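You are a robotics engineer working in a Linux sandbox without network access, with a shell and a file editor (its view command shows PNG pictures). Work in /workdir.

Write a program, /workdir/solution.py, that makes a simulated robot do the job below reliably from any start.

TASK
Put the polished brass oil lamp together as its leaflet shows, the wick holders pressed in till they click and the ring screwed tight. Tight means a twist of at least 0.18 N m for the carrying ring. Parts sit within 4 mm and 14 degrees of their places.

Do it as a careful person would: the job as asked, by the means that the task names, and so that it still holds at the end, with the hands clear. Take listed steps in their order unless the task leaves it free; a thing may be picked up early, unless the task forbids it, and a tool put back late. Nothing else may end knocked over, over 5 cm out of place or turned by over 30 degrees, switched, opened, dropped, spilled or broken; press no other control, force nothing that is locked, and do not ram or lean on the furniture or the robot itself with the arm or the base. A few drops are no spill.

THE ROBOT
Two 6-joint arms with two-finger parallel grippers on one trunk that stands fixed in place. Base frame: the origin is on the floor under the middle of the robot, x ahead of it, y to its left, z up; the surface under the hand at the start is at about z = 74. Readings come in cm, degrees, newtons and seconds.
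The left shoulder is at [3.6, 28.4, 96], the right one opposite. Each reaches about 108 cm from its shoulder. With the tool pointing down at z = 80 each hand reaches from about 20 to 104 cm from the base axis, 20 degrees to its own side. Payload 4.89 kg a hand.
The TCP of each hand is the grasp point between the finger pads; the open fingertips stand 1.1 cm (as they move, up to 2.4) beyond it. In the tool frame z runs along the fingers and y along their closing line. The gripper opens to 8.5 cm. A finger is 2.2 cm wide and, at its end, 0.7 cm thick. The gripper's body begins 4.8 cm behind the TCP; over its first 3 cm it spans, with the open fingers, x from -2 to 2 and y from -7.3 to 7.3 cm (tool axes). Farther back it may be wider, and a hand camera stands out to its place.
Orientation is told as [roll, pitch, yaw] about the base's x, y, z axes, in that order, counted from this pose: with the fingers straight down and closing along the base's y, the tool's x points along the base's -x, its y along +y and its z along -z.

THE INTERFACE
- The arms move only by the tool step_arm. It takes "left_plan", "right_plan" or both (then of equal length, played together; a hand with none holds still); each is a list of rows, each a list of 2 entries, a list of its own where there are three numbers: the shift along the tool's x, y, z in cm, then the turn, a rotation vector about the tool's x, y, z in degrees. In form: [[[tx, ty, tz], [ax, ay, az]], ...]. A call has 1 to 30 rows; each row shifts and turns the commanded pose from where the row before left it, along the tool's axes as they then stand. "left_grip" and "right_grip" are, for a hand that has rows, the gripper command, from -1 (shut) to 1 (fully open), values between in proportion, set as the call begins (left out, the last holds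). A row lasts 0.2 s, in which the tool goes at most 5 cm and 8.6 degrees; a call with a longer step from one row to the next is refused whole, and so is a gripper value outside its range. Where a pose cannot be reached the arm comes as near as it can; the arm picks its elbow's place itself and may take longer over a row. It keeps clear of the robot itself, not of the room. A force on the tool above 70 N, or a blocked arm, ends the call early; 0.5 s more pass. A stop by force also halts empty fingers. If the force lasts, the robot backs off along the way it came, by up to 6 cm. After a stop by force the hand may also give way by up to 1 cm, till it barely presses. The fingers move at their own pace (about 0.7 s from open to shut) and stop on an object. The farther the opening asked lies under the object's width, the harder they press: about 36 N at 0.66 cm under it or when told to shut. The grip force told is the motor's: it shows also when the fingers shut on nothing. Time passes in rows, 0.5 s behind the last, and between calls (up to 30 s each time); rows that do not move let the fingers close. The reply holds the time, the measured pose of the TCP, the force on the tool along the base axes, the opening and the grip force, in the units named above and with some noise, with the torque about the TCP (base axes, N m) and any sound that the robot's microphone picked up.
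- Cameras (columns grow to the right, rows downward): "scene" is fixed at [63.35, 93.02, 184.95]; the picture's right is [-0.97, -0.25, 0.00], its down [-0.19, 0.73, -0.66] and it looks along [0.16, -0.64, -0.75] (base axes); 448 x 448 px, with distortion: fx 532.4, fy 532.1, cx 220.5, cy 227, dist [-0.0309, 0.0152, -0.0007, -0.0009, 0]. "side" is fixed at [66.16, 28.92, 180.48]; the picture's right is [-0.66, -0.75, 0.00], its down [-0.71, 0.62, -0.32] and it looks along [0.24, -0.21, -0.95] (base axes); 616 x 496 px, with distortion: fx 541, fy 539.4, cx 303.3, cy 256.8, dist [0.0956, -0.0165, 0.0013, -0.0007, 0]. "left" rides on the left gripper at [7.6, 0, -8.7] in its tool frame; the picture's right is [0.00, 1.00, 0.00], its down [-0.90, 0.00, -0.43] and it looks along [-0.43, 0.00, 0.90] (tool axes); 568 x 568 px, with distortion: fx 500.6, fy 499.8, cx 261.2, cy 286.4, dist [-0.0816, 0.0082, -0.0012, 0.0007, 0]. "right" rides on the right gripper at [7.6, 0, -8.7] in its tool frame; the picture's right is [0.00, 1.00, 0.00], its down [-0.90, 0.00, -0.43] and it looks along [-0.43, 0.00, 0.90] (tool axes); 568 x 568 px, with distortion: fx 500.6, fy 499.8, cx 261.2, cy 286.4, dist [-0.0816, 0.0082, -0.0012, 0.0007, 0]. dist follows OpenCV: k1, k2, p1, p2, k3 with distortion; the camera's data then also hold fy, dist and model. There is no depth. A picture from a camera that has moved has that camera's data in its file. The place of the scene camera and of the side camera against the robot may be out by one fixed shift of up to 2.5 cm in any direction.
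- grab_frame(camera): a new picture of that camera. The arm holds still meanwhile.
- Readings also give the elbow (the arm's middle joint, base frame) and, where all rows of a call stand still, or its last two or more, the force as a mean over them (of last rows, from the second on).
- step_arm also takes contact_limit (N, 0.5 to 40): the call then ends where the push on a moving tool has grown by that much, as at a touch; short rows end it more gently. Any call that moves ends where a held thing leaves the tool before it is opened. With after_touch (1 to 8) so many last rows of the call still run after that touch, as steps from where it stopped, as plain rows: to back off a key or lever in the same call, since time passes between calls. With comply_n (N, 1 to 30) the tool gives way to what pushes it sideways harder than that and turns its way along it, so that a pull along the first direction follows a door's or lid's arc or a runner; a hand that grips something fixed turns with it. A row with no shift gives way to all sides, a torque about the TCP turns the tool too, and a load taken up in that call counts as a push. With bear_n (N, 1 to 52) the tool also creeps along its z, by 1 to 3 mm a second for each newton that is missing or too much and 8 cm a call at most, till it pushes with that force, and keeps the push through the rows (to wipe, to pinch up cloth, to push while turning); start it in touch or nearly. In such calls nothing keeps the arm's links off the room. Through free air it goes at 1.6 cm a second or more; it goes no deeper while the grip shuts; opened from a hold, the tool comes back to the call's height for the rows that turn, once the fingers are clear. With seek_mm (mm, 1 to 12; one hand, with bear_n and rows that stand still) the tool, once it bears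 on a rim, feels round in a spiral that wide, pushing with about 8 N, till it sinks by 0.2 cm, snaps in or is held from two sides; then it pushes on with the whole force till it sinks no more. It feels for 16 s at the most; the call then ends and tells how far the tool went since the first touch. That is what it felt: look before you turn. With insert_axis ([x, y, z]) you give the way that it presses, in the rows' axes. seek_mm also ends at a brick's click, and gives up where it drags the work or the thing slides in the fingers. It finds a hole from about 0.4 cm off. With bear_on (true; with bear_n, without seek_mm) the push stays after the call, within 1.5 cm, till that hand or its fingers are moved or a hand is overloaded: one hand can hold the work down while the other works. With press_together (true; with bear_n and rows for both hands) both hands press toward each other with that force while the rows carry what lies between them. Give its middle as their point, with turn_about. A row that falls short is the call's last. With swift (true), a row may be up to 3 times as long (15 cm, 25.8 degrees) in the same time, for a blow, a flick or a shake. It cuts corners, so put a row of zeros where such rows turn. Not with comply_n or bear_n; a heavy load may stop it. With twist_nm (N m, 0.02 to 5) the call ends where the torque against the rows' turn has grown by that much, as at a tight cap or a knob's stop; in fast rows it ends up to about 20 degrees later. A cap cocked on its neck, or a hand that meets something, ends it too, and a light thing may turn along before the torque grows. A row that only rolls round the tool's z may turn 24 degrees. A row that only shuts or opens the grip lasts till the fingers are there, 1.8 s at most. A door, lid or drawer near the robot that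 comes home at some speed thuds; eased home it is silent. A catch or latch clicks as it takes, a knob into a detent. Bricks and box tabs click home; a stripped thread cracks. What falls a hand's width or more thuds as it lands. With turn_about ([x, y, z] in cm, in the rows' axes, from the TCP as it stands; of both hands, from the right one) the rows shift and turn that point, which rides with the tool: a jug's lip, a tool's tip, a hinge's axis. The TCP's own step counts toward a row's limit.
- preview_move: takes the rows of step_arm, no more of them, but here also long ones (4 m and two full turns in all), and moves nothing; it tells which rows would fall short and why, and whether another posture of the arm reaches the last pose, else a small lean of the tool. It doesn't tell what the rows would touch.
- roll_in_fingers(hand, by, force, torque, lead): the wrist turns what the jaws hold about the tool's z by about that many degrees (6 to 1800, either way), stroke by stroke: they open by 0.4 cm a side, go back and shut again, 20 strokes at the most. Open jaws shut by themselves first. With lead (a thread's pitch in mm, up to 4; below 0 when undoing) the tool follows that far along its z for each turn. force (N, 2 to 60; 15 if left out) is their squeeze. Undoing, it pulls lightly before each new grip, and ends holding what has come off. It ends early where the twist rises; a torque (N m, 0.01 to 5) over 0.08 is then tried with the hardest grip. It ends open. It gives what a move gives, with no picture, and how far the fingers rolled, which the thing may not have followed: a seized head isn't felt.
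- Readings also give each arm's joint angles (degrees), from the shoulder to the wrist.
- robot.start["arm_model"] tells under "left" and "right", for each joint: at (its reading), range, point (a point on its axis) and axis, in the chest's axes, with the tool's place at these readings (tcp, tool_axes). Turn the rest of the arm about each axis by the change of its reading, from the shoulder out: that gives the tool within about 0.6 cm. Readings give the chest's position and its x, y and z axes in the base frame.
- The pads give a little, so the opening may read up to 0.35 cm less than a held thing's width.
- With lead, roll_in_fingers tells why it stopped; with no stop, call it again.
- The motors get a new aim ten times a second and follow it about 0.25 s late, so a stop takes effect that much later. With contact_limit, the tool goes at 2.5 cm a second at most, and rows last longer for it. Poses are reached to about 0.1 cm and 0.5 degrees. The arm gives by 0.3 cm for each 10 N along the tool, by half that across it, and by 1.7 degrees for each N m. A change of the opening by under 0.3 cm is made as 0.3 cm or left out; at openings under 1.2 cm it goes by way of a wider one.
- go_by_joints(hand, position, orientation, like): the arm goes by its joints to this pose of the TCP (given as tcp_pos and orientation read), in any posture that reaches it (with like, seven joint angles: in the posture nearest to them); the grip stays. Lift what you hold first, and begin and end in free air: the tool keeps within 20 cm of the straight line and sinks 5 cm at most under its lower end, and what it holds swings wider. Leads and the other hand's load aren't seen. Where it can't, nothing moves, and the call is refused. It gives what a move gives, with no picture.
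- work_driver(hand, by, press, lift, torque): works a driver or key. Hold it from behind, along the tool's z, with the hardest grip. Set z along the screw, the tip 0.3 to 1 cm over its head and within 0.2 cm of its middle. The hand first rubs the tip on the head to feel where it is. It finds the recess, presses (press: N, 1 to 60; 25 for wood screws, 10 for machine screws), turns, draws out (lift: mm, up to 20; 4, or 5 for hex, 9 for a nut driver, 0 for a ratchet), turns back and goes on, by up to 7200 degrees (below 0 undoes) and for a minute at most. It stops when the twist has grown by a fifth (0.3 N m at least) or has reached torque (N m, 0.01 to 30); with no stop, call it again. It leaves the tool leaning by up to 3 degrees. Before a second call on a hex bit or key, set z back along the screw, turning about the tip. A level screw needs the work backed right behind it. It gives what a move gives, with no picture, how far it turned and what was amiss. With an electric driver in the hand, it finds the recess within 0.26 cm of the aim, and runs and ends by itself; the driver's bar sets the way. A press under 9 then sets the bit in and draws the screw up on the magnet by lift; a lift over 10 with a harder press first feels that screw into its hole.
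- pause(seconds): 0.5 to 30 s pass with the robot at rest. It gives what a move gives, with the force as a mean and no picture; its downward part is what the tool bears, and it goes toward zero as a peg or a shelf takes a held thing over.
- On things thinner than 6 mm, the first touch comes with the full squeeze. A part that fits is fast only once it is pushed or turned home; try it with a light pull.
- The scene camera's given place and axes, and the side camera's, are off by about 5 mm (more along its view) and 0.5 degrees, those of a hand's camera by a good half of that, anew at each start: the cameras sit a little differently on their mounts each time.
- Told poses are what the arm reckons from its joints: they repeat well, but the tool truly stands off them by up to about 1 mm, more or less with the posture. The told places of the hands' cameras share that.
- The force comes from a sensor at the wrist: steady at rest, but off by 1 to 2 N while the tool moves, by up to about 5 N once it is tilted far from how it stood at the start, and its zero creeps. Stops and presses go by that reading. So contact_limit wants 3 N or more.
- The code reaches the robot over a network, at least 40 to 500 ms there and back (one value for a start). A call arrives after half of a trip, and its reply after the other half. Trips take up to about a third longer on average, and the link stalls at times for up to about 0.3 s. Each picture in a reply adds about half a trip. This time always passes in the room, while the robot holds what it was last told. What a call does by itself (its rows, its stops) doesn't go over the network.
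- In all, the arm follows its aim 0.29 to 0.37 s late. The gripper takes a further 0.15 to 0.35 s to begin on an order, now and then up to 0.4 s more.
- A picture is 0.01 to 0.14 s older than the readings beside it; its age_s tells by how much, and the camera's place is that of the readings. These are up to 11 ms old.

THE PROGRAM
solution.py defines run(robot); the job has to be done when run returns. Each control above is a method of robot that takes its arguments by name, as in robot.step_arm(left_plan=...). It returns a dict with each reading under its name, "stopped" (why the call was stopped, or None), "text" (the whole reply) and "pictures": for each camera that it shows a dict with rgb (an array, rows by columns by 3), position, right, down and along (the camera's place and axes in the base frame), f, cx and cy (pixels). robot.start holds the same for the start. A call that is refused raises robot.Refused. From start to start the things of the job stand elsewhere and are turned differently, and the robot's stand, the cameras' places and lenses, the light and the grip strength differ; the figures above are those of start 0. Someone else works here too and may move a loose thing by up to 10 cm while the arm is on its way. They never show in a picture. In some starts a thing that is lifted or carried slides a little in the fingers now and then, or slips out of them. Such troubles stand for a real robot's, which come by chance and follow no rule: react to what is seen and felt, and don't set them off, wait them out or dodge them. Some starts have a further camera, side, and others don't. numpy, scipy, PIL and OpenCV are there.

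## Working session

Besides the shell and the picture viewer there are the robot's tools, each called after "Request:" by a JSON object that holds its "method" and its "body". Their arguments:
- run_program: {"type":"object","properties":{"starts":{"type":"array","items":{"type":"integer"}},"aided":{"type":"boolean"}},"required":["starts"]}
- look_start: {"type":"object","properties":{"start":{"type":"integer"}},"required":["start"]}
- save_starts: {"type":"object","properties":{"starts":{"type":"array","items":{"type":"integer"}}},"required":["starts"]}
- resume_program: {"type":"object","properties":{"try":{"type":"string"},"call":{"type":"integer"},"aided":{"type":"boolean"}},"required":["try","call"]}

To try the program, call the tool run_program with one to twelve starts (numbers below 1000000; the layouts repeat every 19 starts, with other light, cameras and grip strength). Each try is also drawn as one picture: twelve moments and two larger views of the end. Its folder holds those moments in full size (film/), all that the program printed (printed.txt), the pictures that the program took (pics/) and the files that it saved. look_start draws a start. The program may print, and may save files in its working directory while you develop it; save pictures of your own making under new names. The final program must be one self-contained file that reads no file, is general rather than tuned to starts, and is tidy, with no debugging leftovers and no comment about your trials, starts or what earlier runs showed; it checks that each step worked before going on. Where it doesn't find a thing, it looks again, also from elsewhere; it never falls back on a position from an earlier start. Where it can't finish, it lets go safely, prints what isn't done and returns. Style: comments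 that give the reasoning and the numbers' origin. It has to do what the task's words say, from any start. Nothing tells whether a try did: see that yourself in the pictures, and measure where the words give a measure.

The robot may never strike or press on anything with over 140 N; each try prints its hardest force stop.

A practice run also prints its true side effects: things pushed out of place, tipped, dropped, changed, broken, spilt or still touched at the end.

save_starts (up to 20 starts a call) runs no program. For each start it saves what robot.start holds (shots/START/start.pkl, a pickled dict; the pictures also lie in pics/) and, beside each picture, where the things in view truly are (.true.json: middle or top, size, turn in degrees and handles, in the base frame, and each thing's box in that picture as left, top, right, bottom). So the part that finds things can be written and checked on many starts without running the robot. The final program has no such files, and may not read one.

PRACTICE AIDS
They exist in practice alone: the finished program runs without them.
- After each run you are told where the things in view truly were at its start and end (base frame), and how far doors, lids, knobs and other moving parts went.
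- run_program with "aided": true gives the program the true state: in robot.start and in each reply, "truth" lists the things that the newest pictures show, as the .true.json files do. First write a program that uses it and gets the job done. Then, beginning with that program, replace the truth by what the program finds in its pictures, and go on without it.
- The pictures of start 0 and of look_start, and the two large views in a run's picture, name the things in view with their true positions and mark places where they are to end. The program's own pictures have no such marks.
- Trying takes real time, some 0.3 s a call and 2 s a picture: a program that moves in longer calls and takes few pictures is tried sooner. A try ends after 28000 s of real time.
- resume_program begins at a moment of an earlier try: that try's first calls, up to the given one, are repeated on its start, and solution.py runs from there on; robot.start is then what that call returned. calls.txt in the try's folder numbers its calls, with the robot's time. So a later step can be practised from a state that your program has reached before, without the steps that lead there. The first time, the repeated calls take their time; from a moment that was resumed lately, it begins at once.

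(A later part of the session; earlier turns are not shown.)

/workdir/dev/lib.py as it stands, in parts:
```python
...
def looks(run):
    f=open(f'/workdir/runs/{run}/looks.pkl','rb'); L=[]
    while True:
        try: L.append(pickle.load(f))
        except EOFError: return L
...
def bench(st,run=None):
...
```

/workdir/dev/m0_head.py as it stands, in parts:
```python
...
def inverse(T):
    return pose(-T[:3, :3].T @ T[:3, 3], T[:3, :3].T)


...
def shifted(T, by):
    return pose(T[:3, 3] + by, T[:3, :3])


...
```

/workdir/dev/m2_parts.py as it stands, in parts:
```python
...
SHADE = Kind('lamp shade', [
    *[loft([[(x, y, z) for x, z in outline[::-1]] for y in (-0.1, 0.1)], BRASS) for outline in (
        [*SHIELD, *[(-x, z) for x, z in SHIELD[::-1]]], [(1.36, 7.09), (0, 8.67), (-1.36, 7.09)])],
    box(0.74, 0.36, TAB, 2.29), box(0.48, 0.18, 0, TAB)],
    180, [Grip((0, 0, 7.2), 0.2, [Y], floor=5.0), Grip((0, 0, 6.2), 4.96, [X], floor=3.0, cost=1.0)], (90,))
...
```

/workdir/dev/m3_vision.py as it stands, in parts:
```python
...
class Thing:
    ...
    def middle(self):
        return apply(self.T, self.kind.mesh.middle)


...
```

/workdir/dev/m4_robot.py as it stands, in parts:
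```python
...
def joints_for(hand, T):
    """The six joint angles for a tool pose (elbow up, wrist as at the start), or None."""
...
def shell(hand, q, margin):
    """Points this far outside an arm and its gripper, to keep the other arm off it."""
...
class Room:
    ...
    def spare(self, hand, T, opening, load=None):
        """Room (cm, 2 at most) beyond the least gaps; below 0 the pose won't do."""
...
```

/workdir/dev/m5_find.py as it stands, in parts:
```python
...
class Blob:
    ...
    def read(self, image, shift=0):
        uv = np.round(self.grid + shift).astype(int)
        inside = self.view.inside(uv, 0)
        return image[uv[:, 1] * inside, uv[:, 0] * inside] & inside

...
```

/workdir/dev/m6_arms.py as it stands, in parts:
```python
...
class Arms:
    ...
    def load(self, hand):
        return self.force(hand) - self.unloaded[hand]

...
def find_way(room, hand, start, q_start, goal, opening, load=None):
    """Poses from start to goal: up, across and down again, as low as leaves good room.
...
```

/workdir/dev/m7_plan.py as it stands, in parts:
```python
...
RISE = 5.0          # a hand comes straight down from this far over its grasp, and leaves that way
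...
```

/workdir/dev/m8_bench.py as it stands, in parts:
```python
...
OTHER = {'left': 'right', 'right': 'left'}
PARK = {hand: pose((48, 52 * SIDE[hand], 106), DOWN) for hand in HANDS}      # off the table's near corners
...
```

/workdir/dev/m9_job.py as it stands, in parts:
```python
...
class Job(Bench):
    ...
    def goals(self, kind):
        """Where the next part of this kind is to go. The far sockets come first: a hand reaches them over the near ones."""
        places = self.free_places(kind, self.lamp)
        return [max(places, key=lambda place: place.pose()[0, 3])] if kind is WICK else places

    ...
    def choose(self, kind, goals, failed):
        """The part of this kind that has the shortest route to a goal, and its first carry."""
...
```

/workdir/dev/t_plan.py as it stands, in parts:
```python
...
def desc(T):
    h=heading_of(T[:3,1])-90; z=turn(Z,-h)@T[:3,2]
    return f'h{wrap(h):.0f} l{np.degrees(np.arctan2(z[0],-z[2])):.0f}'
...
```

Request:
{"method": "run_program", "body": {"starts": [110,111,112,113,115,116,117,118,121,123,125,127], "aided": true}}

```text
start 110: the program ran to its end; ended at 1153 s after 505 calls; force stops 0; side effects: none; picture: runs/019_start110/film.png
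truly, at the start (base frame, cm): baluster middle [63.1, 36.7, 76.3], turned 129.0 degrees; drip pan middle [83.9, 36.0, 74.9], turned 165.0 degrees; shade bracket middle [70.7, 39.3, 74.7], turned -78.0 degrees; oil font middle [64.3, 11.5, 75.8], turned 18.0 degrees; font lid middle [78.2, 63.1, 76.1], turned -42.0 degrees; lamp shade middle [85.0, -14.2, 78.6], turned -90.0 degrees; lamp shade middle [85.0, -19.8, 78.6], turned -90.0 degrees; wick holder middle [70.0, 26.4, 74.7], turned 155.0 degrees; wick holder middle [84.6, 7.4, 74.7], turned 147.0 degrees; wick holder middle [78.7, -16.5, 74.7], turned -80.0 degrees; wick holder middle [95.1, -5.2, 74.7], turned 18.0 degrees; carrying ring middle [60.3, -8.2, 74.9], turned 28.0 degrees; lamp foot middle [81.0, 20.0, 83.5], turned -90.0 degrees
truly, at the end (base frame, cm): baluster middle [77.5, 17.6, 78.9], turned 151.0 degrees; drip pan middle [77.5, 17.5, 82.1], turned -157.0 degrees; shade bracket middle [77.4, 17.6, 83.7], turned -52.0 degrees; oil font middle [77.4, 17.5, 86.2], turned 38.0 degrees; font lid middle [77.4, 17.6, 90.1], turned -33.0 degrees; lamp shade middle [72.7, 23.4, 87.5], turned -52.0 degrees; lamp shade middle [82.2, 11.6, 87.4], turned -51.0 degrees; wick holder middle [78.1, 23.2, 88.6], turned 172.0 degrees; wick holder middle [83.0, 16.9, 88.6], turned -71.0 degrees; wick holder middle [76.8, 11.9, 88.5], turned -132.0 degrees; wick holder middle [71.8, 18.2, 88.5], turned -137.0 degrees; carrying ring middle [77.4, 17.6, 94.9], turned 114.0 degrees
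454 lamp shade: stopped in row 14 (left hand): the held thing left the tool; the commanded pose is now the measured one
503 all on, t = 1141.6

start 111: the program ran to its end; ended at 980 s after 460 calls; force stops 0; side effects: none; picture: runs/019_start111/film.png
truly, at the start (base frame, cm): baluster middle [95.5, 35.8, 76.3], turned -87.0 degrees; drip pan middle [82.4, 30.2, 74.9], turned 12.0 degrees; shade bracket middle [64.4, 36.7, 74.7], turned 76.0 degrees; oil font middle [92.6, -11.0, 75.8], turned -1.0 degrees; font lid middle [72.4, 43.6, 76.1], turned -64.0 degrees; lamp shade middle [85.0, -24.2, 78.6], turned -90.0 degrees; lamp shade middle [85.0, -29.8, 78.6], turned -90.0 degrees; wick holder middle [84.1, -7.4, 74.7], turned 28.0 degrees; wick holder middle [60.2, -21.1, 74.7], turned 86.0 degrees; wick holder middle [74.3, -26.0, 74.7], turned 175.0 degrees; wick holder middle [72.7, 0.0, 74.7], turned 172.0 degrees; carrying ring middle [64.1, 17.4, 74.9], turned 113.0 degrees; lamp foot middle [81.0, 10.0, 83.5], turned -90.0 degrees
truly, at the end (base frame, cm): baluster middle [81.0, 10.0, 78.9], turned -103.0 degrees; drip pan middle [80.9, 10.0, 82.1], turned -4.0 degrees; shade bracket middle [81.0, 10.1, 83.7], turned 89.0 degrees; oil font middle [81.0, 10.1, 86.2], turned -1.0 degrees; font lid middle [80.9, 10.0, 90.1], turned -94.0 degrees; lamp shade middle [80.8, 2.5, 87.4], turned -91.0 degrees; lamp shade middle [81.1, 17.6, 87.4], turned -91.0 degrees; wick holder middle [77.1, 14.2, 88.5], turned -142.0 degrees; wick holder middle [85.1, 14.0, 88.6], turned 132.0 degrees; wick holder middle [76.9, 6.2, 88.5], turned 164.0 degrees; wick holder middle [84.9, 6.0, 88.6], turned -122.0 degrees; carrying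 ring middle [81.0, 10.1, 94.9], turned 44.0 degrees
69 drip pan: the fingers missed it
181 carrying ring: stopped in row 5 (left hand): the held thing left the tool; the commanded pose is now the measured one
458 all on, t = 969.3

start 112: the program ran to its end; ended at 1120 s after 536 calls; force stops 0; side effects: none; picture: runs/019_start112/film.png
truly, at the start (base frame, cm): baluster middle [64.2, 20.0, 76.3], turned 56.0 degrees; drip pan middle [84.5, 44.2, 74.9], turned 88.0 degrees; shade bracket middle [72.7, 39.6, 74.7], turned -102.0 degrees; oil font middle [77.2, -10.0, 75.8], turned -141.0 degrees; font lid middle [66.8, 9.8, 76.1], turned -173.0 degrees; lamp shade middle [85.0, -29.2, 78.6], turned -90.0 degrees; lamp shade middle [85.0, -34.8, 78.6], turned -90.0 degrees; wick holder middle [74.2, 16.3, 74.7], turned 132.0 degrees; wick holder middle [84.0, -40.6, 74.7], turned 0.0 degrees; wick holder middle [62.9, -1.2, 74.7], turned -78.0 degrees; wick holder middle [61.3, -22.1, 74.7], turned -127.0 degrees; carrying ring middle [72.6, -22.4, 74.9], turned -33.0 degrees; lamp foot middle [81.0, 5.0, 83.5], turned -90.0 degrees
truly, at the end (base frame, cm): baluster middle [81.1, 5.0, 78.9], turned 56.0 degrees; drip pan middle [81.0, 5.1, 82.1], turned 67.0 degrees; shade bracket middle [81.0, 5.1, 83.7], turned -90.0 degrees; oil font middle [81.0, 5.1, 86.2], turned 180.0 degrees; font lid middle [81.0, 5.1, 90.1], turned -171.0 degrees; lamp shade middle [80.9, 12.7, 87.4], turned -90.0 degrees; lamp shade middle [80.9, -2.6, 87.4], turned -91.0 degrees; wick holder middle [85.0, 9.0, 88.6], turned 134.0 degrees; wick holder middle [76.9, 1.1, 88.5], turned -174.0 degrees; wick holder middle [84.9, 1.0, 88.6],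 turned -137.0 degrees; wick holder middle [77.0, 9.1, 88.5], turned -84.0 degrees; carrying ring middle [81.0, 5.1, 94.9], turned 50.0 degrees
78 drip pan: stopped in row 8 (left hand): the held thing left the tool; the commanded pose is now the measured one
342 wick holder: stopped in row 5 (left hand): the held thing left the tool; the commanded pose is now the measured one
365 wick holder: stopped in row 19 (left hand): the held thing left the tool; the commanded pose is now the measured one
534 all on, t = 1109.4

start 113: the program ran to its end; ended at 995 s after 459 calls; force stops 0; side effects: none; picture: runs/019_start113/film.png
truly, at the start (base frame, cm): baluster middle [77.2, 21.7, 76.3], turned 152.0 degrees; drip pan middle [90.5, 23.8, 74.9], turned -56.0 degrees; shade bracket middle [83.8, 45.9, 74.7], turned -67.0 degrees; oil font middle [95.2, -14.8, 75.8], turned 67.0 degrees; font lid middle [69.0, 30.8, 76.1], turned -67.0 degrees; lamp shade middle [90.0, -29.2, 78.6], turned -90.0 degrees; lamp shade middle [90.0, -34.8, 78.6], turned -90.0 degrees; wick holder middle [76.1, -0.2, 74.7], turned 38.0 degrees; wick holder middle [68.6, 8.8, 74.7], turned -64.0 degrees; wick holder middle [64.9, -17.7, 74.7], turned 104.0 degrees; wick holder middle [84.1, -31.7, 74.7], turned 156.0 degrees; carrying ring middle [82.2, -23.9, 74.9], turned -77.0 degrees
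truly, at the end (base frame, cm): baluster middle [86.0, 5.0, 78.9], turned 148.0 degrees; drip pan middle [86.0, 5.0, 82.1], turned -71.0 degrees; shade bracket middle [86.0, 5.0, 83.7], turned 89.0 degrees; oil font middle [85.9, 4.9, 86.2], turned 89.0 degrees; font lid middle [85.9, 4.9, 90.1], turned -84.0 degrees; lamp shade middle [86.1, 12.6, 87.4], turned -91.0 degrees; lamp shade middle [85.8, -2.6, 87.4], turned -92.0 degrees; wick holder middle [81.9, 1.0, 88.6], turned -157.0 degrees; wick holder middle [90.0, 8.8, 88.6], turned 133.0 degrees; wick holder middle [89.9, 0.8, 88.6], turned -136.0 degrees; wick holder middle [82.0, 9.0, 88.6], turned 179.0 degrees; carrying ring middle [86.0, 5.0, 94.9], turned 54.0 degrees
457 all on, t = 984.0

start 115: the program ran to its end; ended at 952 s after 439 calls; force stops 0; side effects: none; picture: runs/019_start115/film.png
truly, at the start (base frame, cm): baluster middle [73.5, 24.7, 76.3], turned -8.0 degrees; drip pan middle [89.0, 21.4, 74.9], turned 1.0 degrees; shade bracket middle [85.4, 36.3, 74.7], turned -161.0 degrees; oil font middle [65.3, -0.4, 75.8], turned 92.0 degrees; font lid middle [65.0, 23.9, 76.1], turned -167.0 degrees; lamp shade middle [85.0, -29.2, 78.6], turned -90.0 degrees; lamp shade middle [85.0, -34.8, 78.6], turned -90.0 degrees; wick holder middle [80.1, -5.0, 74.7], turned 43.0 degrees; wick holder middle [62.0, -22.2, 74.7], turned 87.0 degrees; wick holder middle [73.7, -7.0, 74.7], turned -65.0 degrees; wick holder middle [92.2, -19.5, 74.7], turned 153.0 degrees; carrying ring middle [82.5, -11.8, 74.9], turned -108.0 degrees; lamp foot middle [81.0, 5.0, 83.5], turned -90.0 degrees
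truly, at the end (base frame, cm): baluster middle [81.1, 5.0, 78.9], turned -24.0 degrees; drip pan middle [81.0, 4.9, 82.1], turned -14.0 degrees; shade bracket middle [81.0, 5.0, 83.7], turned 90.0 degrees; oil font middle [81.0, 4.9, 86.2], turned 89.0 degrees; font lid middle [80.9, 4.9, 90.1], turned 179.0 degrees; lamp shade middle [81.1, 12.5, 87.4], turned -91.0 degrees; lamp shade middle [81.0, -2.6, 87.4], turned -90.0 degrees; wick holder middle [76.9, 1.0, 88.5], turned -127.0 degrees; wick holder middle [84.9, 0.9, 88.6], turned -135.0 degrees; wick holder middle [85.0, 8.9, 88.6], turned 135.0 degrees; wick holder middle [77.0, 9.0, 88.5], turned -153.0 degrees; carrying ring middle [81.0, 4.9, 94.9], turned -127.0 degrees
437 all on, t = 940.6

start 116: the program ran to its end; ended at 1367 s after 606 calls; force stops 0; side effects: none; picture: runs/019_start116/film.png
truly, at the start (base frame, cm): baluster middle [63.4, 15.0, 76.3], turned -5.0 degrees; drip pan middle [77.7, 32.7, 74.9], turned 90.0 degrees; shade bracket middle [81.9, 49.3, 74.7], turned -25.0 degrees; oil font middle [87.2, -0.5, 75.8], turned -91.0 degrees; font lid middle [67.8, 47.5, 76.1], turned -121.0 degrees; lamp shade middle [85.0, -19.2, 78.6], turned -90.0 degrees; lamp shade middle [85.0, -24.8, 78.6], turned -90.0 degrees; wick holder middle [95.9, 10.4, 74.7], turned 146.0 degrees; wick holder middle [68.9, 11.1, 74.7], turned 70.0 degrees; wick holder middle [67.9, 20.9, 74.7], turned 6.0 degrees; wick holder middle [82.4, -12.7, 74.7], turned 90.0 degrees; carrying ring middle [74.1, 0.1, 74.9], turned -68.0 degrees; lamp foot middle [81.0, 15.0, 83.5], turned -90.0 degrees
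truly, at the end (base frame, cm): baluster middle [81.2, 14.9, 78.9], turned -2.0 degrees; drip pan middle [81.1, 15.0, 82.1], turned 77.0 degrees; shade bracket middle [81.0, 14.9, 83.7], turned -91.0 degrees; oil font middle [81.0, 14.9, 86.2], turned -90.0 degrees; font lid middle [81.0, 14.9, 90.1], turned -156.0 degrees; lamp shade middle [81.2, 22.5, 87.4], turned -89.0 degrees; lamp shade middle [80.9, 7.4, 87.4], turned -91.0 degrees; wick holder middle [85.0, 18.9, 88.6], turned 37.0 degrees; wick holder middle [77.0, 19.0, 88.5], turned 66.0 degrees; wick holder middle [77.0, 11.0, 88.6], turned -175.0 degrees; wick holder middle [85.0, 10.9, 88.6], turned -125.0 degrees; carrying ring middle [81.1, 15.0, 94.9], turned 53.0 degrees
40 wick holder: it is not where it was
113 shade bracket: stopped in row 11 (left hand): the held thing left the tool; the commanded pose is now the measured one
134 shade bracket: the left hand has no room
230 oil font: it would not go in
545 lamp shade: the right hand has no room
604 all on, t = 1355.5

start 117: the program ran to its end; ended at 1222 s after 522 calls; force stops 0; side effects: none; picture: runs/019_start117/film.png
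truly, at the start (base frame, cm): baluster middle [74.9, 33.6, 76.3], turned 36.0 degrees; drip pan middle [92.0, 32.1, 74.9], turned -119.0 degrees; shade bracket middle [62.2, 42.2, 74.7], turned -103.0 degrees; oil font middle [90.4, -13.7, 75.8], turned 15.0 degrees; font lid middle [68.8, 11.0, 76.1], turned 116.0 degrees; lamp shade middle [85.0, -24.2, 78.6], turned -90.0 degrees; lamp shade middle [85.0, -29.8, 78.6], turned -90.0 degrees; wick holder middle [81.0, -15.3, 74.7], turned -15.0 degrees; wick holder middle [75.0, -7.4, 74.7], turned 98.0 degrees; wick holder middle [64.5, -25.0, 74.7], turned 88.0 degrees; wick holder middle [71.6, -4.4, 74.7], turned 91.0 degrees; carrying ring middle [61.0, 21.1, 74.9], turned 68.0 degrees; lamp foot middle [81.0, 10.0, 83.5], turned -90.0 degrees
truly, at the end (base frame, cm): baluster middle [81.1, 9.9, 78.9], turned 20.0 degrees; drip pan middle [81.1, 10.0, 82.1], turned -137.0 degrees; shade bracket middle [81.1, 10.0, 83.7], turned -90.0 degrees; oil font middle [81.1, 10.0, 86.2], turned 0.0 degrees; font lid middle [81.1, 10.0, 90.1], turned 115.0 degrees; lamp shade middle [81.0, 2.4, 87.4], turned -91.0 degrees; lamp shade middle [81.1, 17.6, 87.4], turned -91.0 degrees; wick holder middle [85.1, 6.0, 88.6], turned -134.0 degrees; wick holder middle [77.1, 14.1, 88.5], turned -153.0 degrees; wick holder middle [77.1, 6.1, 88.5], turned -152.0 degrees; wick holder middle [85.1, 14.0, 88.6], turned -157.0 degrees; carrying ring middle [81.1, 10.0, 94.9], turned 50.0 degrees
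163 oil font: it would not go in
339 wick holder: the fingers missed it
520 all on, t = 1210.1

start 118: the program ran to its end; ended at 956 s after 452 calls; force stops 0; side effects: none; picture: runs/019_start118/film.png
truly, at the start (base frame, cm): baluster middle [68.1, 51.3, 76.3], turned 77.0 degrees; drip pan middle [91.7, 33.3, 74.9], turned 171.0 degrees; shade bracket middle [90.9, 46.2, 74.7], turned -19.0 degrees; oil font middle [82.3, -2.9, 75.8], turned -6.0 degrees; font lid middle [82.0, 59.5, 76.1], turned 147.0 degrees; lamp shade middle [85.0, -19.2, 78.6], turned -90.0 degrees; lamp shade middle [85.0, -24.8, 78.6], turned -90.0 degrees; wick holder middle [92.9, -1.1, 74.7], turned -120.0 degrees; wick holder middle [64.8, 21.6, 74.7], turned -14.0 degrees; wick holder middle [79.2, -12.4, 74.7], turned -61.0 degrees; wick holder middle [61.8, -11.7, 74.7], turned -158.0 degrees; carrying ring middle [66.6, 4.8, 74.9], turned -161.0 degrees; lamp foot middle [81.0, 15.0, 83.5], turned -90.0 degrees
truly, at the end (base frame, cm): baluster middle [81.1, 14.9, 78.9], turned 101.0 degrees; drip pan middle [81.0, 14.9, 82.1], turned 158.0 degrees; shade bracket middle [81.0, 14.9, 83.7], turned -90.0 degrees; oil font middle [81.1, 14.9, 86.2], turned 0.0 degrees; font lid middle [81.0, 14.9, 90.1], turned 103.0 degrees; lamp shade middle [81.1, 7.3, 87.4], turned -90.0 degrees; lamp shade middle [81.0, 22.5, 87.4], turned -90.0 degrees; wick holder middle [77.1, 10.9, 88.5], turned -156.0 degrees; wick holder middle [85.1, 10.9, 88.6], turned -121.0 degrees; wick holder middle [77.1, 18.9, 88.5], turned -165.0 degrees; wick holder middle [85.1, 18.9, 88.6], turned 130.0 degrees; carrying ring middle [81.0, 14.9, 94.9], turned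 -126.0 degrees
47 baluster: stopped in row 6 (left hand): the held thing left the tool; the commanded pose is now the measured one
449 all on, t = 943.7

start 121: the program ran to its end; ended at 2635 s after 1075 calls; force stops 0; side effects: wj lamp foot tipped; picture: runs/019_start121/film.png
truly, at the start (base frame, cm): baluster middle [96.9, 49.1, 76.3], turned -29.0 degrees; drip pan middle [83.6, 36.2, 74.9], turned -9.0 degrees; shade bracket middle [61.2, 33.2, 74.7], turned 92.0 degrees; oil font middle [86.6, -10.3, 75.8], turned -100.0 degrees; font lid middle [69.4, 38.6, 76.1], turned -97.0 degrees; lamp shade middle [85.0, -24.2, 78.6], turned -90.0 degrees; lamp shade middle [85.0, -29.8, 78.6], turned -90.0 degrees; wick holder middle [70.7, 11.7, 74.7], turned -90.0 degrees; wick holder middle [67.9, 4.4, 74.7], turned 127.0 degrees; wick holder middle [74.7, -25.8, 74.7], turned 135.0 degrees; wick holder middle [75.2, 0.3, 74.7], turned 158.0 degrees; carrying ring middle [65.8, -29.2, 74.9], turned 6.0 degrees; lamp foot middle [81.0, 10.0, 83.5], turned -90.0 degrees
truly, at the end (base frame, cm): baluster middle [93.5, -0.1, 80.3], turned -158.0 degrees; drip pan middle [94.9, -2.9, 80.1], turned -165.0 degrees; shade bracket middle [95.6, -4.4, 80.0], turned 25.0 degrees; oil font middle [96.7, -6.6, 79.7], turned -155.0 degrees; font lid middle [98.4, -10.1, 79.4], turned -152.0 degrees; lamp shade middle [85.0, -24.2, 78.6], turned -90.0 degrees; lamp shade middle [102.5, -6.3, 74.3], turned -108.0 degrees; wick holder middle [101.3, -7.4, 83.7], turned -124.0 degrees; wick holder middle [101.3, -6.7, 75.7], turned 22.0 degrees; wick holder middle [94.1, -10.1, 75.4], turned -151.0 degrees; wick holder middle [94.0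, -10.8, 83.4], turned -152.0 degrees; carrying ring middle [100.5, -14.4, 79.1], turned 29.0 degrees
477 lamp shade: the lamp is not seen where it stood
514 lamp shade: the lamp is not seen where it stood
550 lamp shade: the lamp is not seen where it stood
588 lamp shade: the lamp is not seen where it stood
626 lamp shade: the lamp is not seen where it stood
666 lamp shade: the lamp is not seen where it stood
708 lamp shade: the lamp is not seen where it stood
747 lamp shade: the lamp is not seen where it stood
784 lamp shade: the lamp is not seen where it stood
821 lamp shade: the lamp is not seen where it stood
861 lamp shade: the lamp is not seen where it stood
908 lamp shade: the lamp is not seen where it stood
945 lamp shade: the lamp is not seen where it stood
984 lamp shade: the lamp is not seen where it stood
1020 lamp shade: the lamp is not seen where it stood
1061 lamp shade: the lamp is not seen where it stood
1072 Stopped: the lamp shade would not go on. Not done: lamp shade.

start 123: the program ran to its end; ended at 1105 s after 460 calls; force stops 0; side effects: none; picture: runs/019_start123/film.png
truly, at the start (base frame, cm): baluster middle [66.4, 6.3, 76.3], turned -85.0 degrees; drip pan middle [95.8, 34.8, 74.9], turned -135.0 degrees; shade bracket middle [72.2, 46.8, 74.7], turned -179.0 degrees; oil font middle [81.1, -12.3, 75.8], turned 59.0 degrees; font lid middle [66.7, 28.5, 76.1], turned -176.0 degrees; lamp shade middle [85.0, -29.2, 78.6], turned -90.0 degrees; lamp shade middle [85.0, -34.8, 78.6], turned -90.0 degrees; wick holder middle [69.8, 13.7, 74.7], turned -12.0 degrees; wick holder middle [64.6, -5.3, 74.7], turned -109.0 degrees; wick holder middle [93.1, -30.8, 74.7], turned 37.0 degrees; wick holder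 middle [63.2, -31.9, 74.7], turned -128.0 degrees; carrying ring middle [84.3, 20.8, 74.9], turned 160.0 degrees; lamp foot middle [81.0, 5.0, 83.5], turned -90.0 degrees
truly, at the end (base frame, cm): baluster middle [81.2, 4.9, 78.9], turned -86.0 degrees; drip pan middle [81.0, 4.9, 82.1], turned -152.0 degrees; shade bracket middle [81.0, 5.0, 83.7], turned 89.0 degrees; oil font middle [81.1, 5.0, 86.2], turned 89.0 degrees; font lid middle [81.1, 5.0, 90.1], turned 170.0 degrees; lamp shade middle [81.1, 12.5, 87.4], turned -91.0 degrees; lamp shade middle [81.0, -2.6, 87.4], turned -91.0 degrees; wick holder middle [77.2, 9.0, 88.5], turned -158.0 degrees; wick holder middle [85.2, 8.9, 88.6], turned 133.0 degrees; wick holder middle [77.0, 1.1, 88.5], turned -128.0 degrees; wick holder middle [85.0, 0.9, 88.6], turned -143.0 degrees; carrying ring middle [81.1, 5.0, 94.9], turned 50.0 degrees
458 all on, t = 1092.4

start 125: the program ran to its end; ended at 1149 s after 526 calls; force stops 0; side effects: none; picture: runs/019_start125/film.png
truly, at the start (base frame, cm): baluster middle [72.8, 15.0, 76.3], turned 10.0 degrees; drip pan middle [93.2, 22.4, 74.9], turned 54.0 degrees; shade bracket middle [98.1, 45.6, 74.7], turned -166.0 degrees; oil font middle [86.1, -16.6, 75.8], turned 104.0 degrees; font lid middle [73.6, 29.0, 76.1], turned -77.0 degrees; lamp shade middle [90.0, -29.2, 78.6], turned -90.0 degrees; lamp shade middle [90.0, -34.8, 78.6], turned -90.0 degrees; wick holder middle [72.7, -7.6, 74.7], turned 158.0 degrees; wick holder middle [100.1, 0.1, 74.7], turned -60.0 degrees; wick holder middle [66.1, -26.3, 74.7], turned -105.0 degrees; wick holder middle [65.6, -18.7, 74.7], turned 68.0 degrees; carrying ring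 middle [73.6, 0.0, 74.9], turned -52.0 degrees
truly, at the end (base frame, cm): baluster middle [86.0, 5.0, 78.9], turned 16.0 degrees; drip pan middle [86.1, 5.0, 82.1], turned 41.0 degrees; shade bracket middle [86.0, 5.0, 83.7], turned 90.0 degrees; oil font middle [86.0, 5.0, 86.2], turned 90.0 degrees; font lid middle [86.0, 5.0, 90.1], turned -93.0 degrees; lamp shade middle [85.9, -2.6, 87.4], turned -91.0 degrees; lamp shade middle [86.0, 12.6, 87.4], turned -90.0 degrees; wick holder middle [81.9, 1.0, 88.5], turned -180.0 degrees; wick holder middle [90.0, 9.0, 88.6], turned 125.0 degrees; wick holder middle [82.0, 9.0, 88.5], turned -132.0 degrees; wick holder middle [89.9, 1.0, 88.6], turned -137.0 degrees; carrying ring middle [86.0, 5.0, 94.9], turned 23.0 degrees
112 shade bracket: stopped in row 5 (left hand): the held thing left the tool; the commanded pose is now the measured one
378 wick holder: it is not where it was
397 wick holder: it slid too far in the fingers
523 all on, t = 1135.9

start 127: the program ran to its end; ended at 1768 s after 971 calls; force stops 0; side effects: none; picture: runs/019_start127/film.png
truly, at the start (base frame, cm): baluster middle [70.4, 58.4, 76.3], turned -118.0 degrees; drip pan middle [80.2, 36.3, 74.9], turned -8.0 degrees; shade bracket middle [101.2, 54.9, 74.7], turned -52.0 degrees; oil font middle [65.8, 13.7, 75.8], turned -23.0 degrees; font lid middle [67.9, 50.0, 76.1], turned 0.0 degrees; lamp shade middle [85.0, -19.2, 78.6], turned -90.0 degrees; lamp shade middle [85.0, -24.8, 78.6], turned -90.0 degrees; wick holder middle [86.1, -5.5, 74.7], turned -159.0 degrees; wick holder middle [72.5, -17.0, 74.7], turned -60.0 degrees; wick holder middle [89.0, -12.7, 74.7], turned -175.0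 degrees; wick holder middle [76.0, -1.0, 74.7], turned 133.0 degrees; carrying ring middle [78.9, -7.7, 74.9], turned -64.0 degrees; lamp foot middle [81.0, 15.0, 83.5], turned -90.0 degrees
truly, at the end (base frame, cm): baluster middle [81.1, 15.0, 78.9], turned -161.0 degrees; drip pan middle [81.1, 15.0, 82.1], turned -15.0 degrees; shade bracket middle [84.1, 40.0, 74.7], turned 0.0 degrees; oil font middle [65.8, 13.7, 75.8], turned -23.0 degrees; font lid middle [67.9, 50.0, 76.1], turned 0.0 degrees; lamp shade middle [85.0, -19.2, 78.6], turned -90.0 degrees; lamp shade middle [85.0, -24.8, 78.6], turned -90.0 degrees; wick holder middle [86.1, -5.5, 74.7], turned -159.0 degrees; wick holder middle [72.5, -17.0, 74.7], turned -60.0 degrees; wick holder middle [89.0, -12.7, 74.7], turned -175.0 degrees; wick holder middle [76.0, -1.0, 74.7], turned 133.0 degrees; carrying ring middle [78.9, -7.7, 74.9], turned -64.0 degrees
135 shade bracket: it would not go in
194 shade bracket: it would not go in
255 shade bracket: it would not go in
315 shade bracket: it would not go in
380 shade bracket: it would not go in
442 shade bracket: it would not go in
504 shade bracket: it would not go in
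558 shade bracket: it would not go in
617 shade bracket: it would not go in
681 shade bracket: it would not go in
739 shade bracket: it would not go in
755 shade bracket: stopped in row 5 (left hand): the held thing left the tool; the commanded pose is now the measured one
818 shade bracket: it would not go in
901 shade bracket: it would not go in
961 shade bracket: it would not go in
969 Stopped: the shade bracket would not go on. Not done: shade bracket, oil font, font lid, carrying ring, wick holder, wick holder, wick holder, wick holder, lamp shade, lamp shade.
```

```bash
cd /workdir; n=$(grep -n "OFF baluster" runs/019_start121/log.txt | head -1 | cut -d: -f1); sed -n "$((n-28)),$((n+2))p" runs/019_start121/log.txt | cut -c1-250; echo; n=$(grep -n "OFF baluster" runs/019_start110/log.txt | head -1 | cut -d: -f1); sed -n "$((n-24)),$((n+3))p" runs/019_start110/log.txt | cut -c1-250
```

```text
436 968.6 L 14  [48.01, 52.02, 106.01] h-0 l0 F [1.1, -0.2, 0.0] [0.04, 0.15, -0.05] 8.53  
437 975.4 R 29  [80.31, 17.46, 94.37] h-1 l24 F [-2.1, -2.0, 0.5] [0.24, -0.22, 0.08] 0.22  
438 976.8 R 3  [80.5, 17.47, 93.36] h-1 l24 F [-2.3, -2.2, 1.1] [0.34, -0.18, 0.11] 0.22  
439 980.3 L 13 {'grip': 1.0} [68.67, 29.77, 92.91] h-45 l49 F [0.1, -0.5, 1.4] [0.21, 0.14, -0.08] 8.53  
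440 picture left HELD lamp shade [-0.13  0.03  0.73] tilt -1 true [81.2, 17.4, 88.6] t1 y-91.0
441 picture right
#   swept 0.14 [-0.16 -0.02  0.64] [ 0.19 -3.95 -0.07] 0.4715909090909091 (0.6813186813186813, 182)
#   lined [0.25 0.12 0.67] [-0.16  5.14  0.14] [array([ 0.8,  0.1, -0.3,  0.7, -0.5,  0.1]), array([ 0.2, -0.7, -1.8,  0.1,  0.2,  0. ])] [array([ 0.67, 89.  ]), array([ 0.91, 87.  ]), array([ 0.69, 93.  ]), array([ 0.84, 61.  ])]
442 983.7 R 2  [80.7, 17.59, 93.93] h-1 l19 F [-1.6, -1.9, 0.0] [0.23, -0.2, 0.04] 0.22  
443 picture left HELD lamp shade [0.09 0.03 0.07] tilt -5
444 picture right HELD lamp shade [0.19 0.03 0.07] tilt -5
#   lined [-0.1  -0.    0.04] [ 0.06 -1.74  0.04] [array([ 0.6, -0.3, -0.3, -0.1,  0.7, -0. ]), array([ 0.4, -0.5, -1.5,  0.1,  0.2, -0.1])] [array([ 0.68, 81.  ]), array([ 0.9, 78. ]), array([ 0.67, 98.  ]), array([ 0.88, 65.  ])]
445 987.7 R 5  [80.67, 17.67, 94.02] h-1 l20 F [-1.8, -1.9, 0.4] [0.23, -0.21, 0.05] 0.22  
446 989.3 R 4  [80.62, 17.54, 93.94] h-1 l21 F [-1.8, -2.0, 0.1] [0.25, -0.23, 0.05] 0.22  
447 991.1 R 5  [80.6, 17.59, 93.95] h-1 l21 F [-2.0, -2.1, 0.6] [0.27, -0.22, 0.07] 0.22  
448 994.1 R 24 {'contact_limit': 5} [80.65, 17.61, 93.46] h-1 l21 F [-1.5, -2.1, 1.6] [0.27, -0.21, 0.07] 0.22 stopped in row 11 (right hand): TOUCH 
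#   lowered [0.02 0.   1.42] [0.5 0.  1. ]
449 996.7 R 19 {'contact_limit': 11} [80.67, 17.57, 93.46] h-0 l20 F [-1.5, -2.5, 1.7] [0.28, -0.2, 0.09] 0.22 stopped in row 10 (right hand): TOUCH 
#   lowered [ 0.04 -0.04  1.42] [ 0.5 -0.4  1.1]
450 1004.1 R 2 {'bear_n': 7, 'seek_mm': 4, 'insert_axis': [0.3502073812594674, -0.0, 0.9366721892483976]} [80.97, 17.76, 92.25] h-1 l20 F [-1.8, -3.11, 6.13] [0.24, -0.21, 0.07] 0.22 stopped in row 2 (right hand): it sank and bears again, or is held 
#   felt [0.34 0.15 0.21] stopped in row 2 (right hand): it sank and bears again, or is held from two sides; the commanded pose is now the measured one
451 1005.5 R 1 {'grip': -0.44} [80.97, 17.76, 92.25] h-1 l20 F [-1.7, -2.17, 1.15] [0.25, -0.17, 0.07] 2.41  
452 1006.7 R 2  [80.99, 17.78, 95.25] h-1 l20 F [-1.7, -2.1, 0.4] [0.27, -0.22, 0.05] 2.41  
453 picture right
#   seated lamp shade [0.   0.   0.07] 0.99 74
#   == state lamp shade at call 453
#   CARRY lamp shade right grip 0 h0 l28 > h-1 l28 1.2 [ 84.98 -24.26  78.67] [80.98  2.37 83.03]
454 1011.4 R 15 {'grip': -0.44} [84.34, -24.23, 87.71] h0 l28 F [-2.7, -2.7, 0.5] [0.3, -0.29, 0.14] 2.41  
455 picture right OFF baluster [-14.52   7.15  -1.72] tilt -91 true [95.6, 2.8, 80.6] t91 y-163.0 OFF drip pan [-15.51  10.25   1.59] tilt -91 true [96.6, -0.3, 80.5] t91 y-163.0 OFF shade bracket [-16.04  11.77   3.19] tilt -91 true [97.1, -1.8, 80.
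#   seen lamp shade [-0.06  0.04  0.  ] 0.97 117
456 1014.1 R 4 {'contact_limit': 6} [84.3, -24.24, 83.52] h-0 l28 F [-2.1, -2.8, 1.3] [0.33, -0.19, 0.14] 2.41  

443 1005.4 R 1  [75.66, 16.12, 90.99] h-1 l78 F [-1.31, -2.26, -1.17] [0.08, -0.27, 0.36] 0.56  
#   press [-0.01  0.    0.36] [-0.41 -0.06  1.03] 0.56 
444 1007.0 R 4  [75.65, 16.11, 90.97] h-1 l78 F [-1.23, -2.23, 2.71] [0.07, -0.33, 0.38] 0.56  
#   press [-0.02 -0.01  0.34] [-0.33 -0.03  4.91] 0.56 
445 1008.6 R 4  [75.63, 16.1, 90.96] h-1 l79 F [-1.04, -2.18, 8.82] [0.07, -0.39, 0.39] 0.56  
#   press [-0.04 -0.02  0.33] [-0.14  0.02 11.02] 0.56 
446 1010.3 R 4  [75.61, 16.09, 90.94] h-1 l79 F [-0.46, -2.03, 12.21] [0.09, -0.48, 0.39] 0.56  ['heard: snap']
#   press [-0.06 -0.03  0.31] [ 0.44  0.17 14.41] 0.56 heard: snap
447 1011.9 R 4  [75.69, 16.09, 90.84] h-1 l79 F [1.83, -0.65, 5.56] [0.1, -0.53, 0.36] 0.56  
#   eased [ 0.02 -0.03  0.21] [2.73 1.55 7.76]
448 1013.6 R 4  [75.7, 16.1, 90.84] h-1 l79 F [-0.97, -1.63, 2.01] [0.09, -0.45, 0.33] 0.56  
#   eased [ 0.03 -0.02  0.21] [-0.07  0.57  4.21]
449 1015.2 R 1 {'grip': -0.44} [75.68, 16.12, 90.72] h-1 l78 F [-0.79, -1.93, -0.75] [0.09, -0.3, 0.38] 2.42  
450 1016.5 R 2  [75.68, 16.11, 93.24] h-1 l78 F [-0.8, -1.9, -2.1] [0.08, -0.34, 0.31] 2.42  
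451 picture right
#   seated wick holder [-0.01 -0.01  0.03] 0.71 100
#   == state wick holder at call 451
#   CARRY lamp shade left grip 0 h0 l20 > h-0 l20 1.0 [ 85.07 -14.25  78.63] [81.03 27.67 83.11]
452 1024.3 R 30  [52.95, -52.02, 106.17] h2 l3 F [0.2, 0.6, 0.3] [-0.05, 0.05, 0.01] 2.42  
453 1025.5 R 2  [48.1, -52.05, 105.85] h0 l0 F [0.2, 0.7, 0.0] [-0.08, 0.05, 0.01] 2.42  
454 1029.3 L 25 {'grip': -0.44} [85.97, 5.93, 98.5] h-29 l12 F [0.3, -1.0, 0.1] [0.16, 0.05, -0.03] 2.42 stopped in row 14 (left hand): the held thing left the tool; the commanded pose is now the measured one 
# lamp shade: stopped in row 14 (left hand): the held thing left the tool; the commanded pose is now the measured one
#   CARRY lamp shade left grip 0 h0 l28 > h-0 l28 1.0 [ 85.07 -14.25  78.63] [81.03 27.67 83.11]
455 1031.9 L 7 {'grip': -0.44} [84.4, -14.22, 87.6] h-0 l28 F [0.7, -0.5, 0.2] [0.07, 0.13, 0.01] 2.42  
456 picture left OFF baluster [3.49 2.47 0.05] tilt +0 true [77.5, 17.6, 78.9] t0 y151.0 OFF drip pan [3.48 2.57 0.06] tilt +0 true [77.5, 17.5, 82.1] t0 y-157.0 OFF shade bracket [3.58 2.47 0.06] tilt +0 true [77.4, 17.6, 83.7] t0 y-52.0 OFF oil fon
#   seen lamp shade [0.01 0.1  0.  ] 0.96 152
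457 1034.7 L 4 {'contact_limit': 6} [84.48, -14.13, 83.51] h0 l28 F [0.6, -0.9, -0.1] [0.15, 0.08, 0.03] 2.42  
458 1036.6 L 5 {'contact_limit': 5} [84.52, -14.12, 82.67] h-0 l28 F [0.6, -0.5, -0.1] [0.07, 0.05, -0.01] 2.42  
```

```bash
cd /workdir/dev; grep " L " ../runs/019_start110/log.txt | awk '$1<454' | tail -2 | cut -c1-150; grep -n "^454\|^453" ../runs/019_start121/calls.txt | cut -c1-1500; cat > /tmp/w.py <<'EOF'
exec(open('/workdir/dev/t_plan.py').read().split("if __name__")[0])
def probe(run,statefile,call,hand,other=None):
    st=pickle.load(open(f'/workdir/runs/{run}/{statefile}','rb')); b=bench(st,run)
    l=[l for l in looks(run) if l['call']==call][0]; start=l['tools'][hand]; o=other if other is not None else l['tools'][OTHER[hand]]
    t,plan=b.choose(SHADE,b.goals(SHADE),[])
    goal=shifted(t.T@inverse(plan.held),RISE*Z)
    room=b.room(more=[shell(OTHER[hand],joints_for(OTHER[hand],o),3.0)])
    op=round(max(l['openings'][hand],plan.opening),1)
    w=find_way(room,hand,start,joints_for(hand,start),goal,op)
    for T in [start]+w: print(T[:3,3],desc(T),round(room.spare(hand,T,op),2))
    print([(t.kind.name[-4:],t.middle.round(1),t.hand) for t in b.things])
probe('019_start121','state_453.pkl',453,'right')
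probe('019_start110','state_451.pkl',451,'left',PARK['right'])
EOF
python3 /tmp/w.py
```

```text
392 908.7 L 25  [48.06, 51.97, 105.98] h-0 l0 F [1.0, -0.6, -0.3] [0.07, 0.14, -0.01] 8.47  
433 990.8 L 13 {'grip': 1.0} [72.44, 32.9, 96.39] h-75 l49 F [-0.6, -1.0, 0.8] [0.23, -0.04, 0.03] 8.47  
453:453 1006.9 s grab_frame
454:454 1011.4 s step_arm
[80.99 17.78 95.25] h-1 l20 -9.0
[79.43 16.53 95.25] h-1 l20 1.29
[81.15 13.88 94.66] h-1 l21 -1.08
[82.67 11.13 94.06] h-1 l21 -0.2
[83.99  8.28 93.46] h-1 l21 -0.01
[85.11  5.37 92.86] h-1 l22 -0.76
[86.    2.39 92.27] h-1 l22 1.02
[86.68 -0.62 91.69] h-1 l23 2.0
[87.15 -3.66 91.12] h-0 l23 2.0
[87.39 -6.71 90.56] h-0 l24 2.0
[87.41 -9.75 90.03] h-0 l24 2.0
[ 87.22 -12.76  89.51] h-0 l25 2.0
[ 86.81 -15.74  89.01] h-0 l26 2.0
[ 86.2  -18.65  88.54] h-0 l26 2.0
[ 85.38 -21.5   88.1 ] h0 l27 2.0
[ 84.37 -24.26  87.69] h0 l28 2.0
[('foot', array([81.1,  9.9, 83.5]), None), (' pan', array([81.1,  9.9, 82.1]), None), ('cket', array([81.1, 10. , 83.7]), None), ('lock', array([ 67.9, -14. ,  74.8]), None), ('font', array([81.1,  9.9, 86.2]), None), ('rack', array([ 85. , -27.1,  74.9]), None), ('hade', array([81.1, 17.6, 87.4]), None), ('hade', array([ 85. , -24.3,  78.7]), None), ('lder', array([85.2, 13.8, 88.5]), None), ('lder', array([77.2, 14. , 88.5]), None), ('lder', array([77.1,  6. , 88.5]), None), (' lid', array([81.1, 10. , 90.1]), None), ('ster', array([81.1,  9.9, 78.9]), None), ('ring', array([81.1, 10. , 94.9]), None), ('lder', array([85.1,  5.9, 88.5]), None)]
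[72.41 32.9  96.48] h-75 l49 2.0
[72.41 32.9  98.24] h-75 l49 2.0
[72.41 32.9  99.99] h-75 l49 2.0
[74.08 31.35 99.73] h-73 l46 2.0
[75.71 29.65 99.48] h-71 l42 2.0
[77.27 27.81 99.25] h-68 l38 2.0
[78.76 25.82 99.04] h-64 l35 2.0
[80.16 23.69 98.86] h-60 l31 2.0
[81.45 21.43 98.7 ] h-56 l27 2.0
[82.62 19.02 98.58] h-51 l23 2.0
[83.64 16.49 98.5 ] h-47 l19 2.0
[84.51 13.84 98.45] h-42 l17 2.0
[85.21 11.08 98.45] h-38 l14 2.0
[85.72  8.22 98.49] h-33 l13 2.0
[86.02  5.28 98.57] h-28 l12 2.0
[86.12  2.27 98.69] h-24 l12 2.0
[85.98 -0.79 98.86] h-19 l12 2.0
[85.61 -3.87 99.08] h-14 l14 2.0
[84.99 -6.96 99.34] h-10 l15 2.0
[ 84.12 -10.04  99.65] h-5 l17 2.0
[ 82.99 -13.08  99.99] h0 l20 2.0
[ 83.32 -13.32  97.54] h0 l20 2.0
[ 83.64 -13.55  95.09] h0 l20 2.0
[ 83.97 -13.78  92.63] h0 l20 2.0
[ 84.29 -14.01  90.18] h0 l20 2.0
[ 84.62 -14.25  87.73] h0 l20 2.0
[('foot', array([81. , 20.1, 83.5]), None), ('font', array([81. , 20.1, 86.3]), None), (' pan', array([81. , 20.1, 82.2]), None), ('cket', array([81. , 20.1, 83.8]), None), ('lock', array([68. , -4. , 74.7]), None), ('rack', array([ 85.1, -17. ,  74.8]), None), ('hade', array([ 85.1, -19.8,  78.6]), None), ('hade', array([ 85.1, -14.2,  78.6]), None), ('lder', array([85. , 24. , 88.6]), None), ('lder', array([84.9, 16. , 88.6]), None), ('lder', array([77. , 24.1, 88.6]), None), ('ster', array([81. , 20.1, 79. ]), None), (' lid', array([81. , 20.1, 90.2]), None), ('lder', array([76.9, 16.1, 88.6]), None), ('ring', array([80.9, 20.1, 94.9]), None)]
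```

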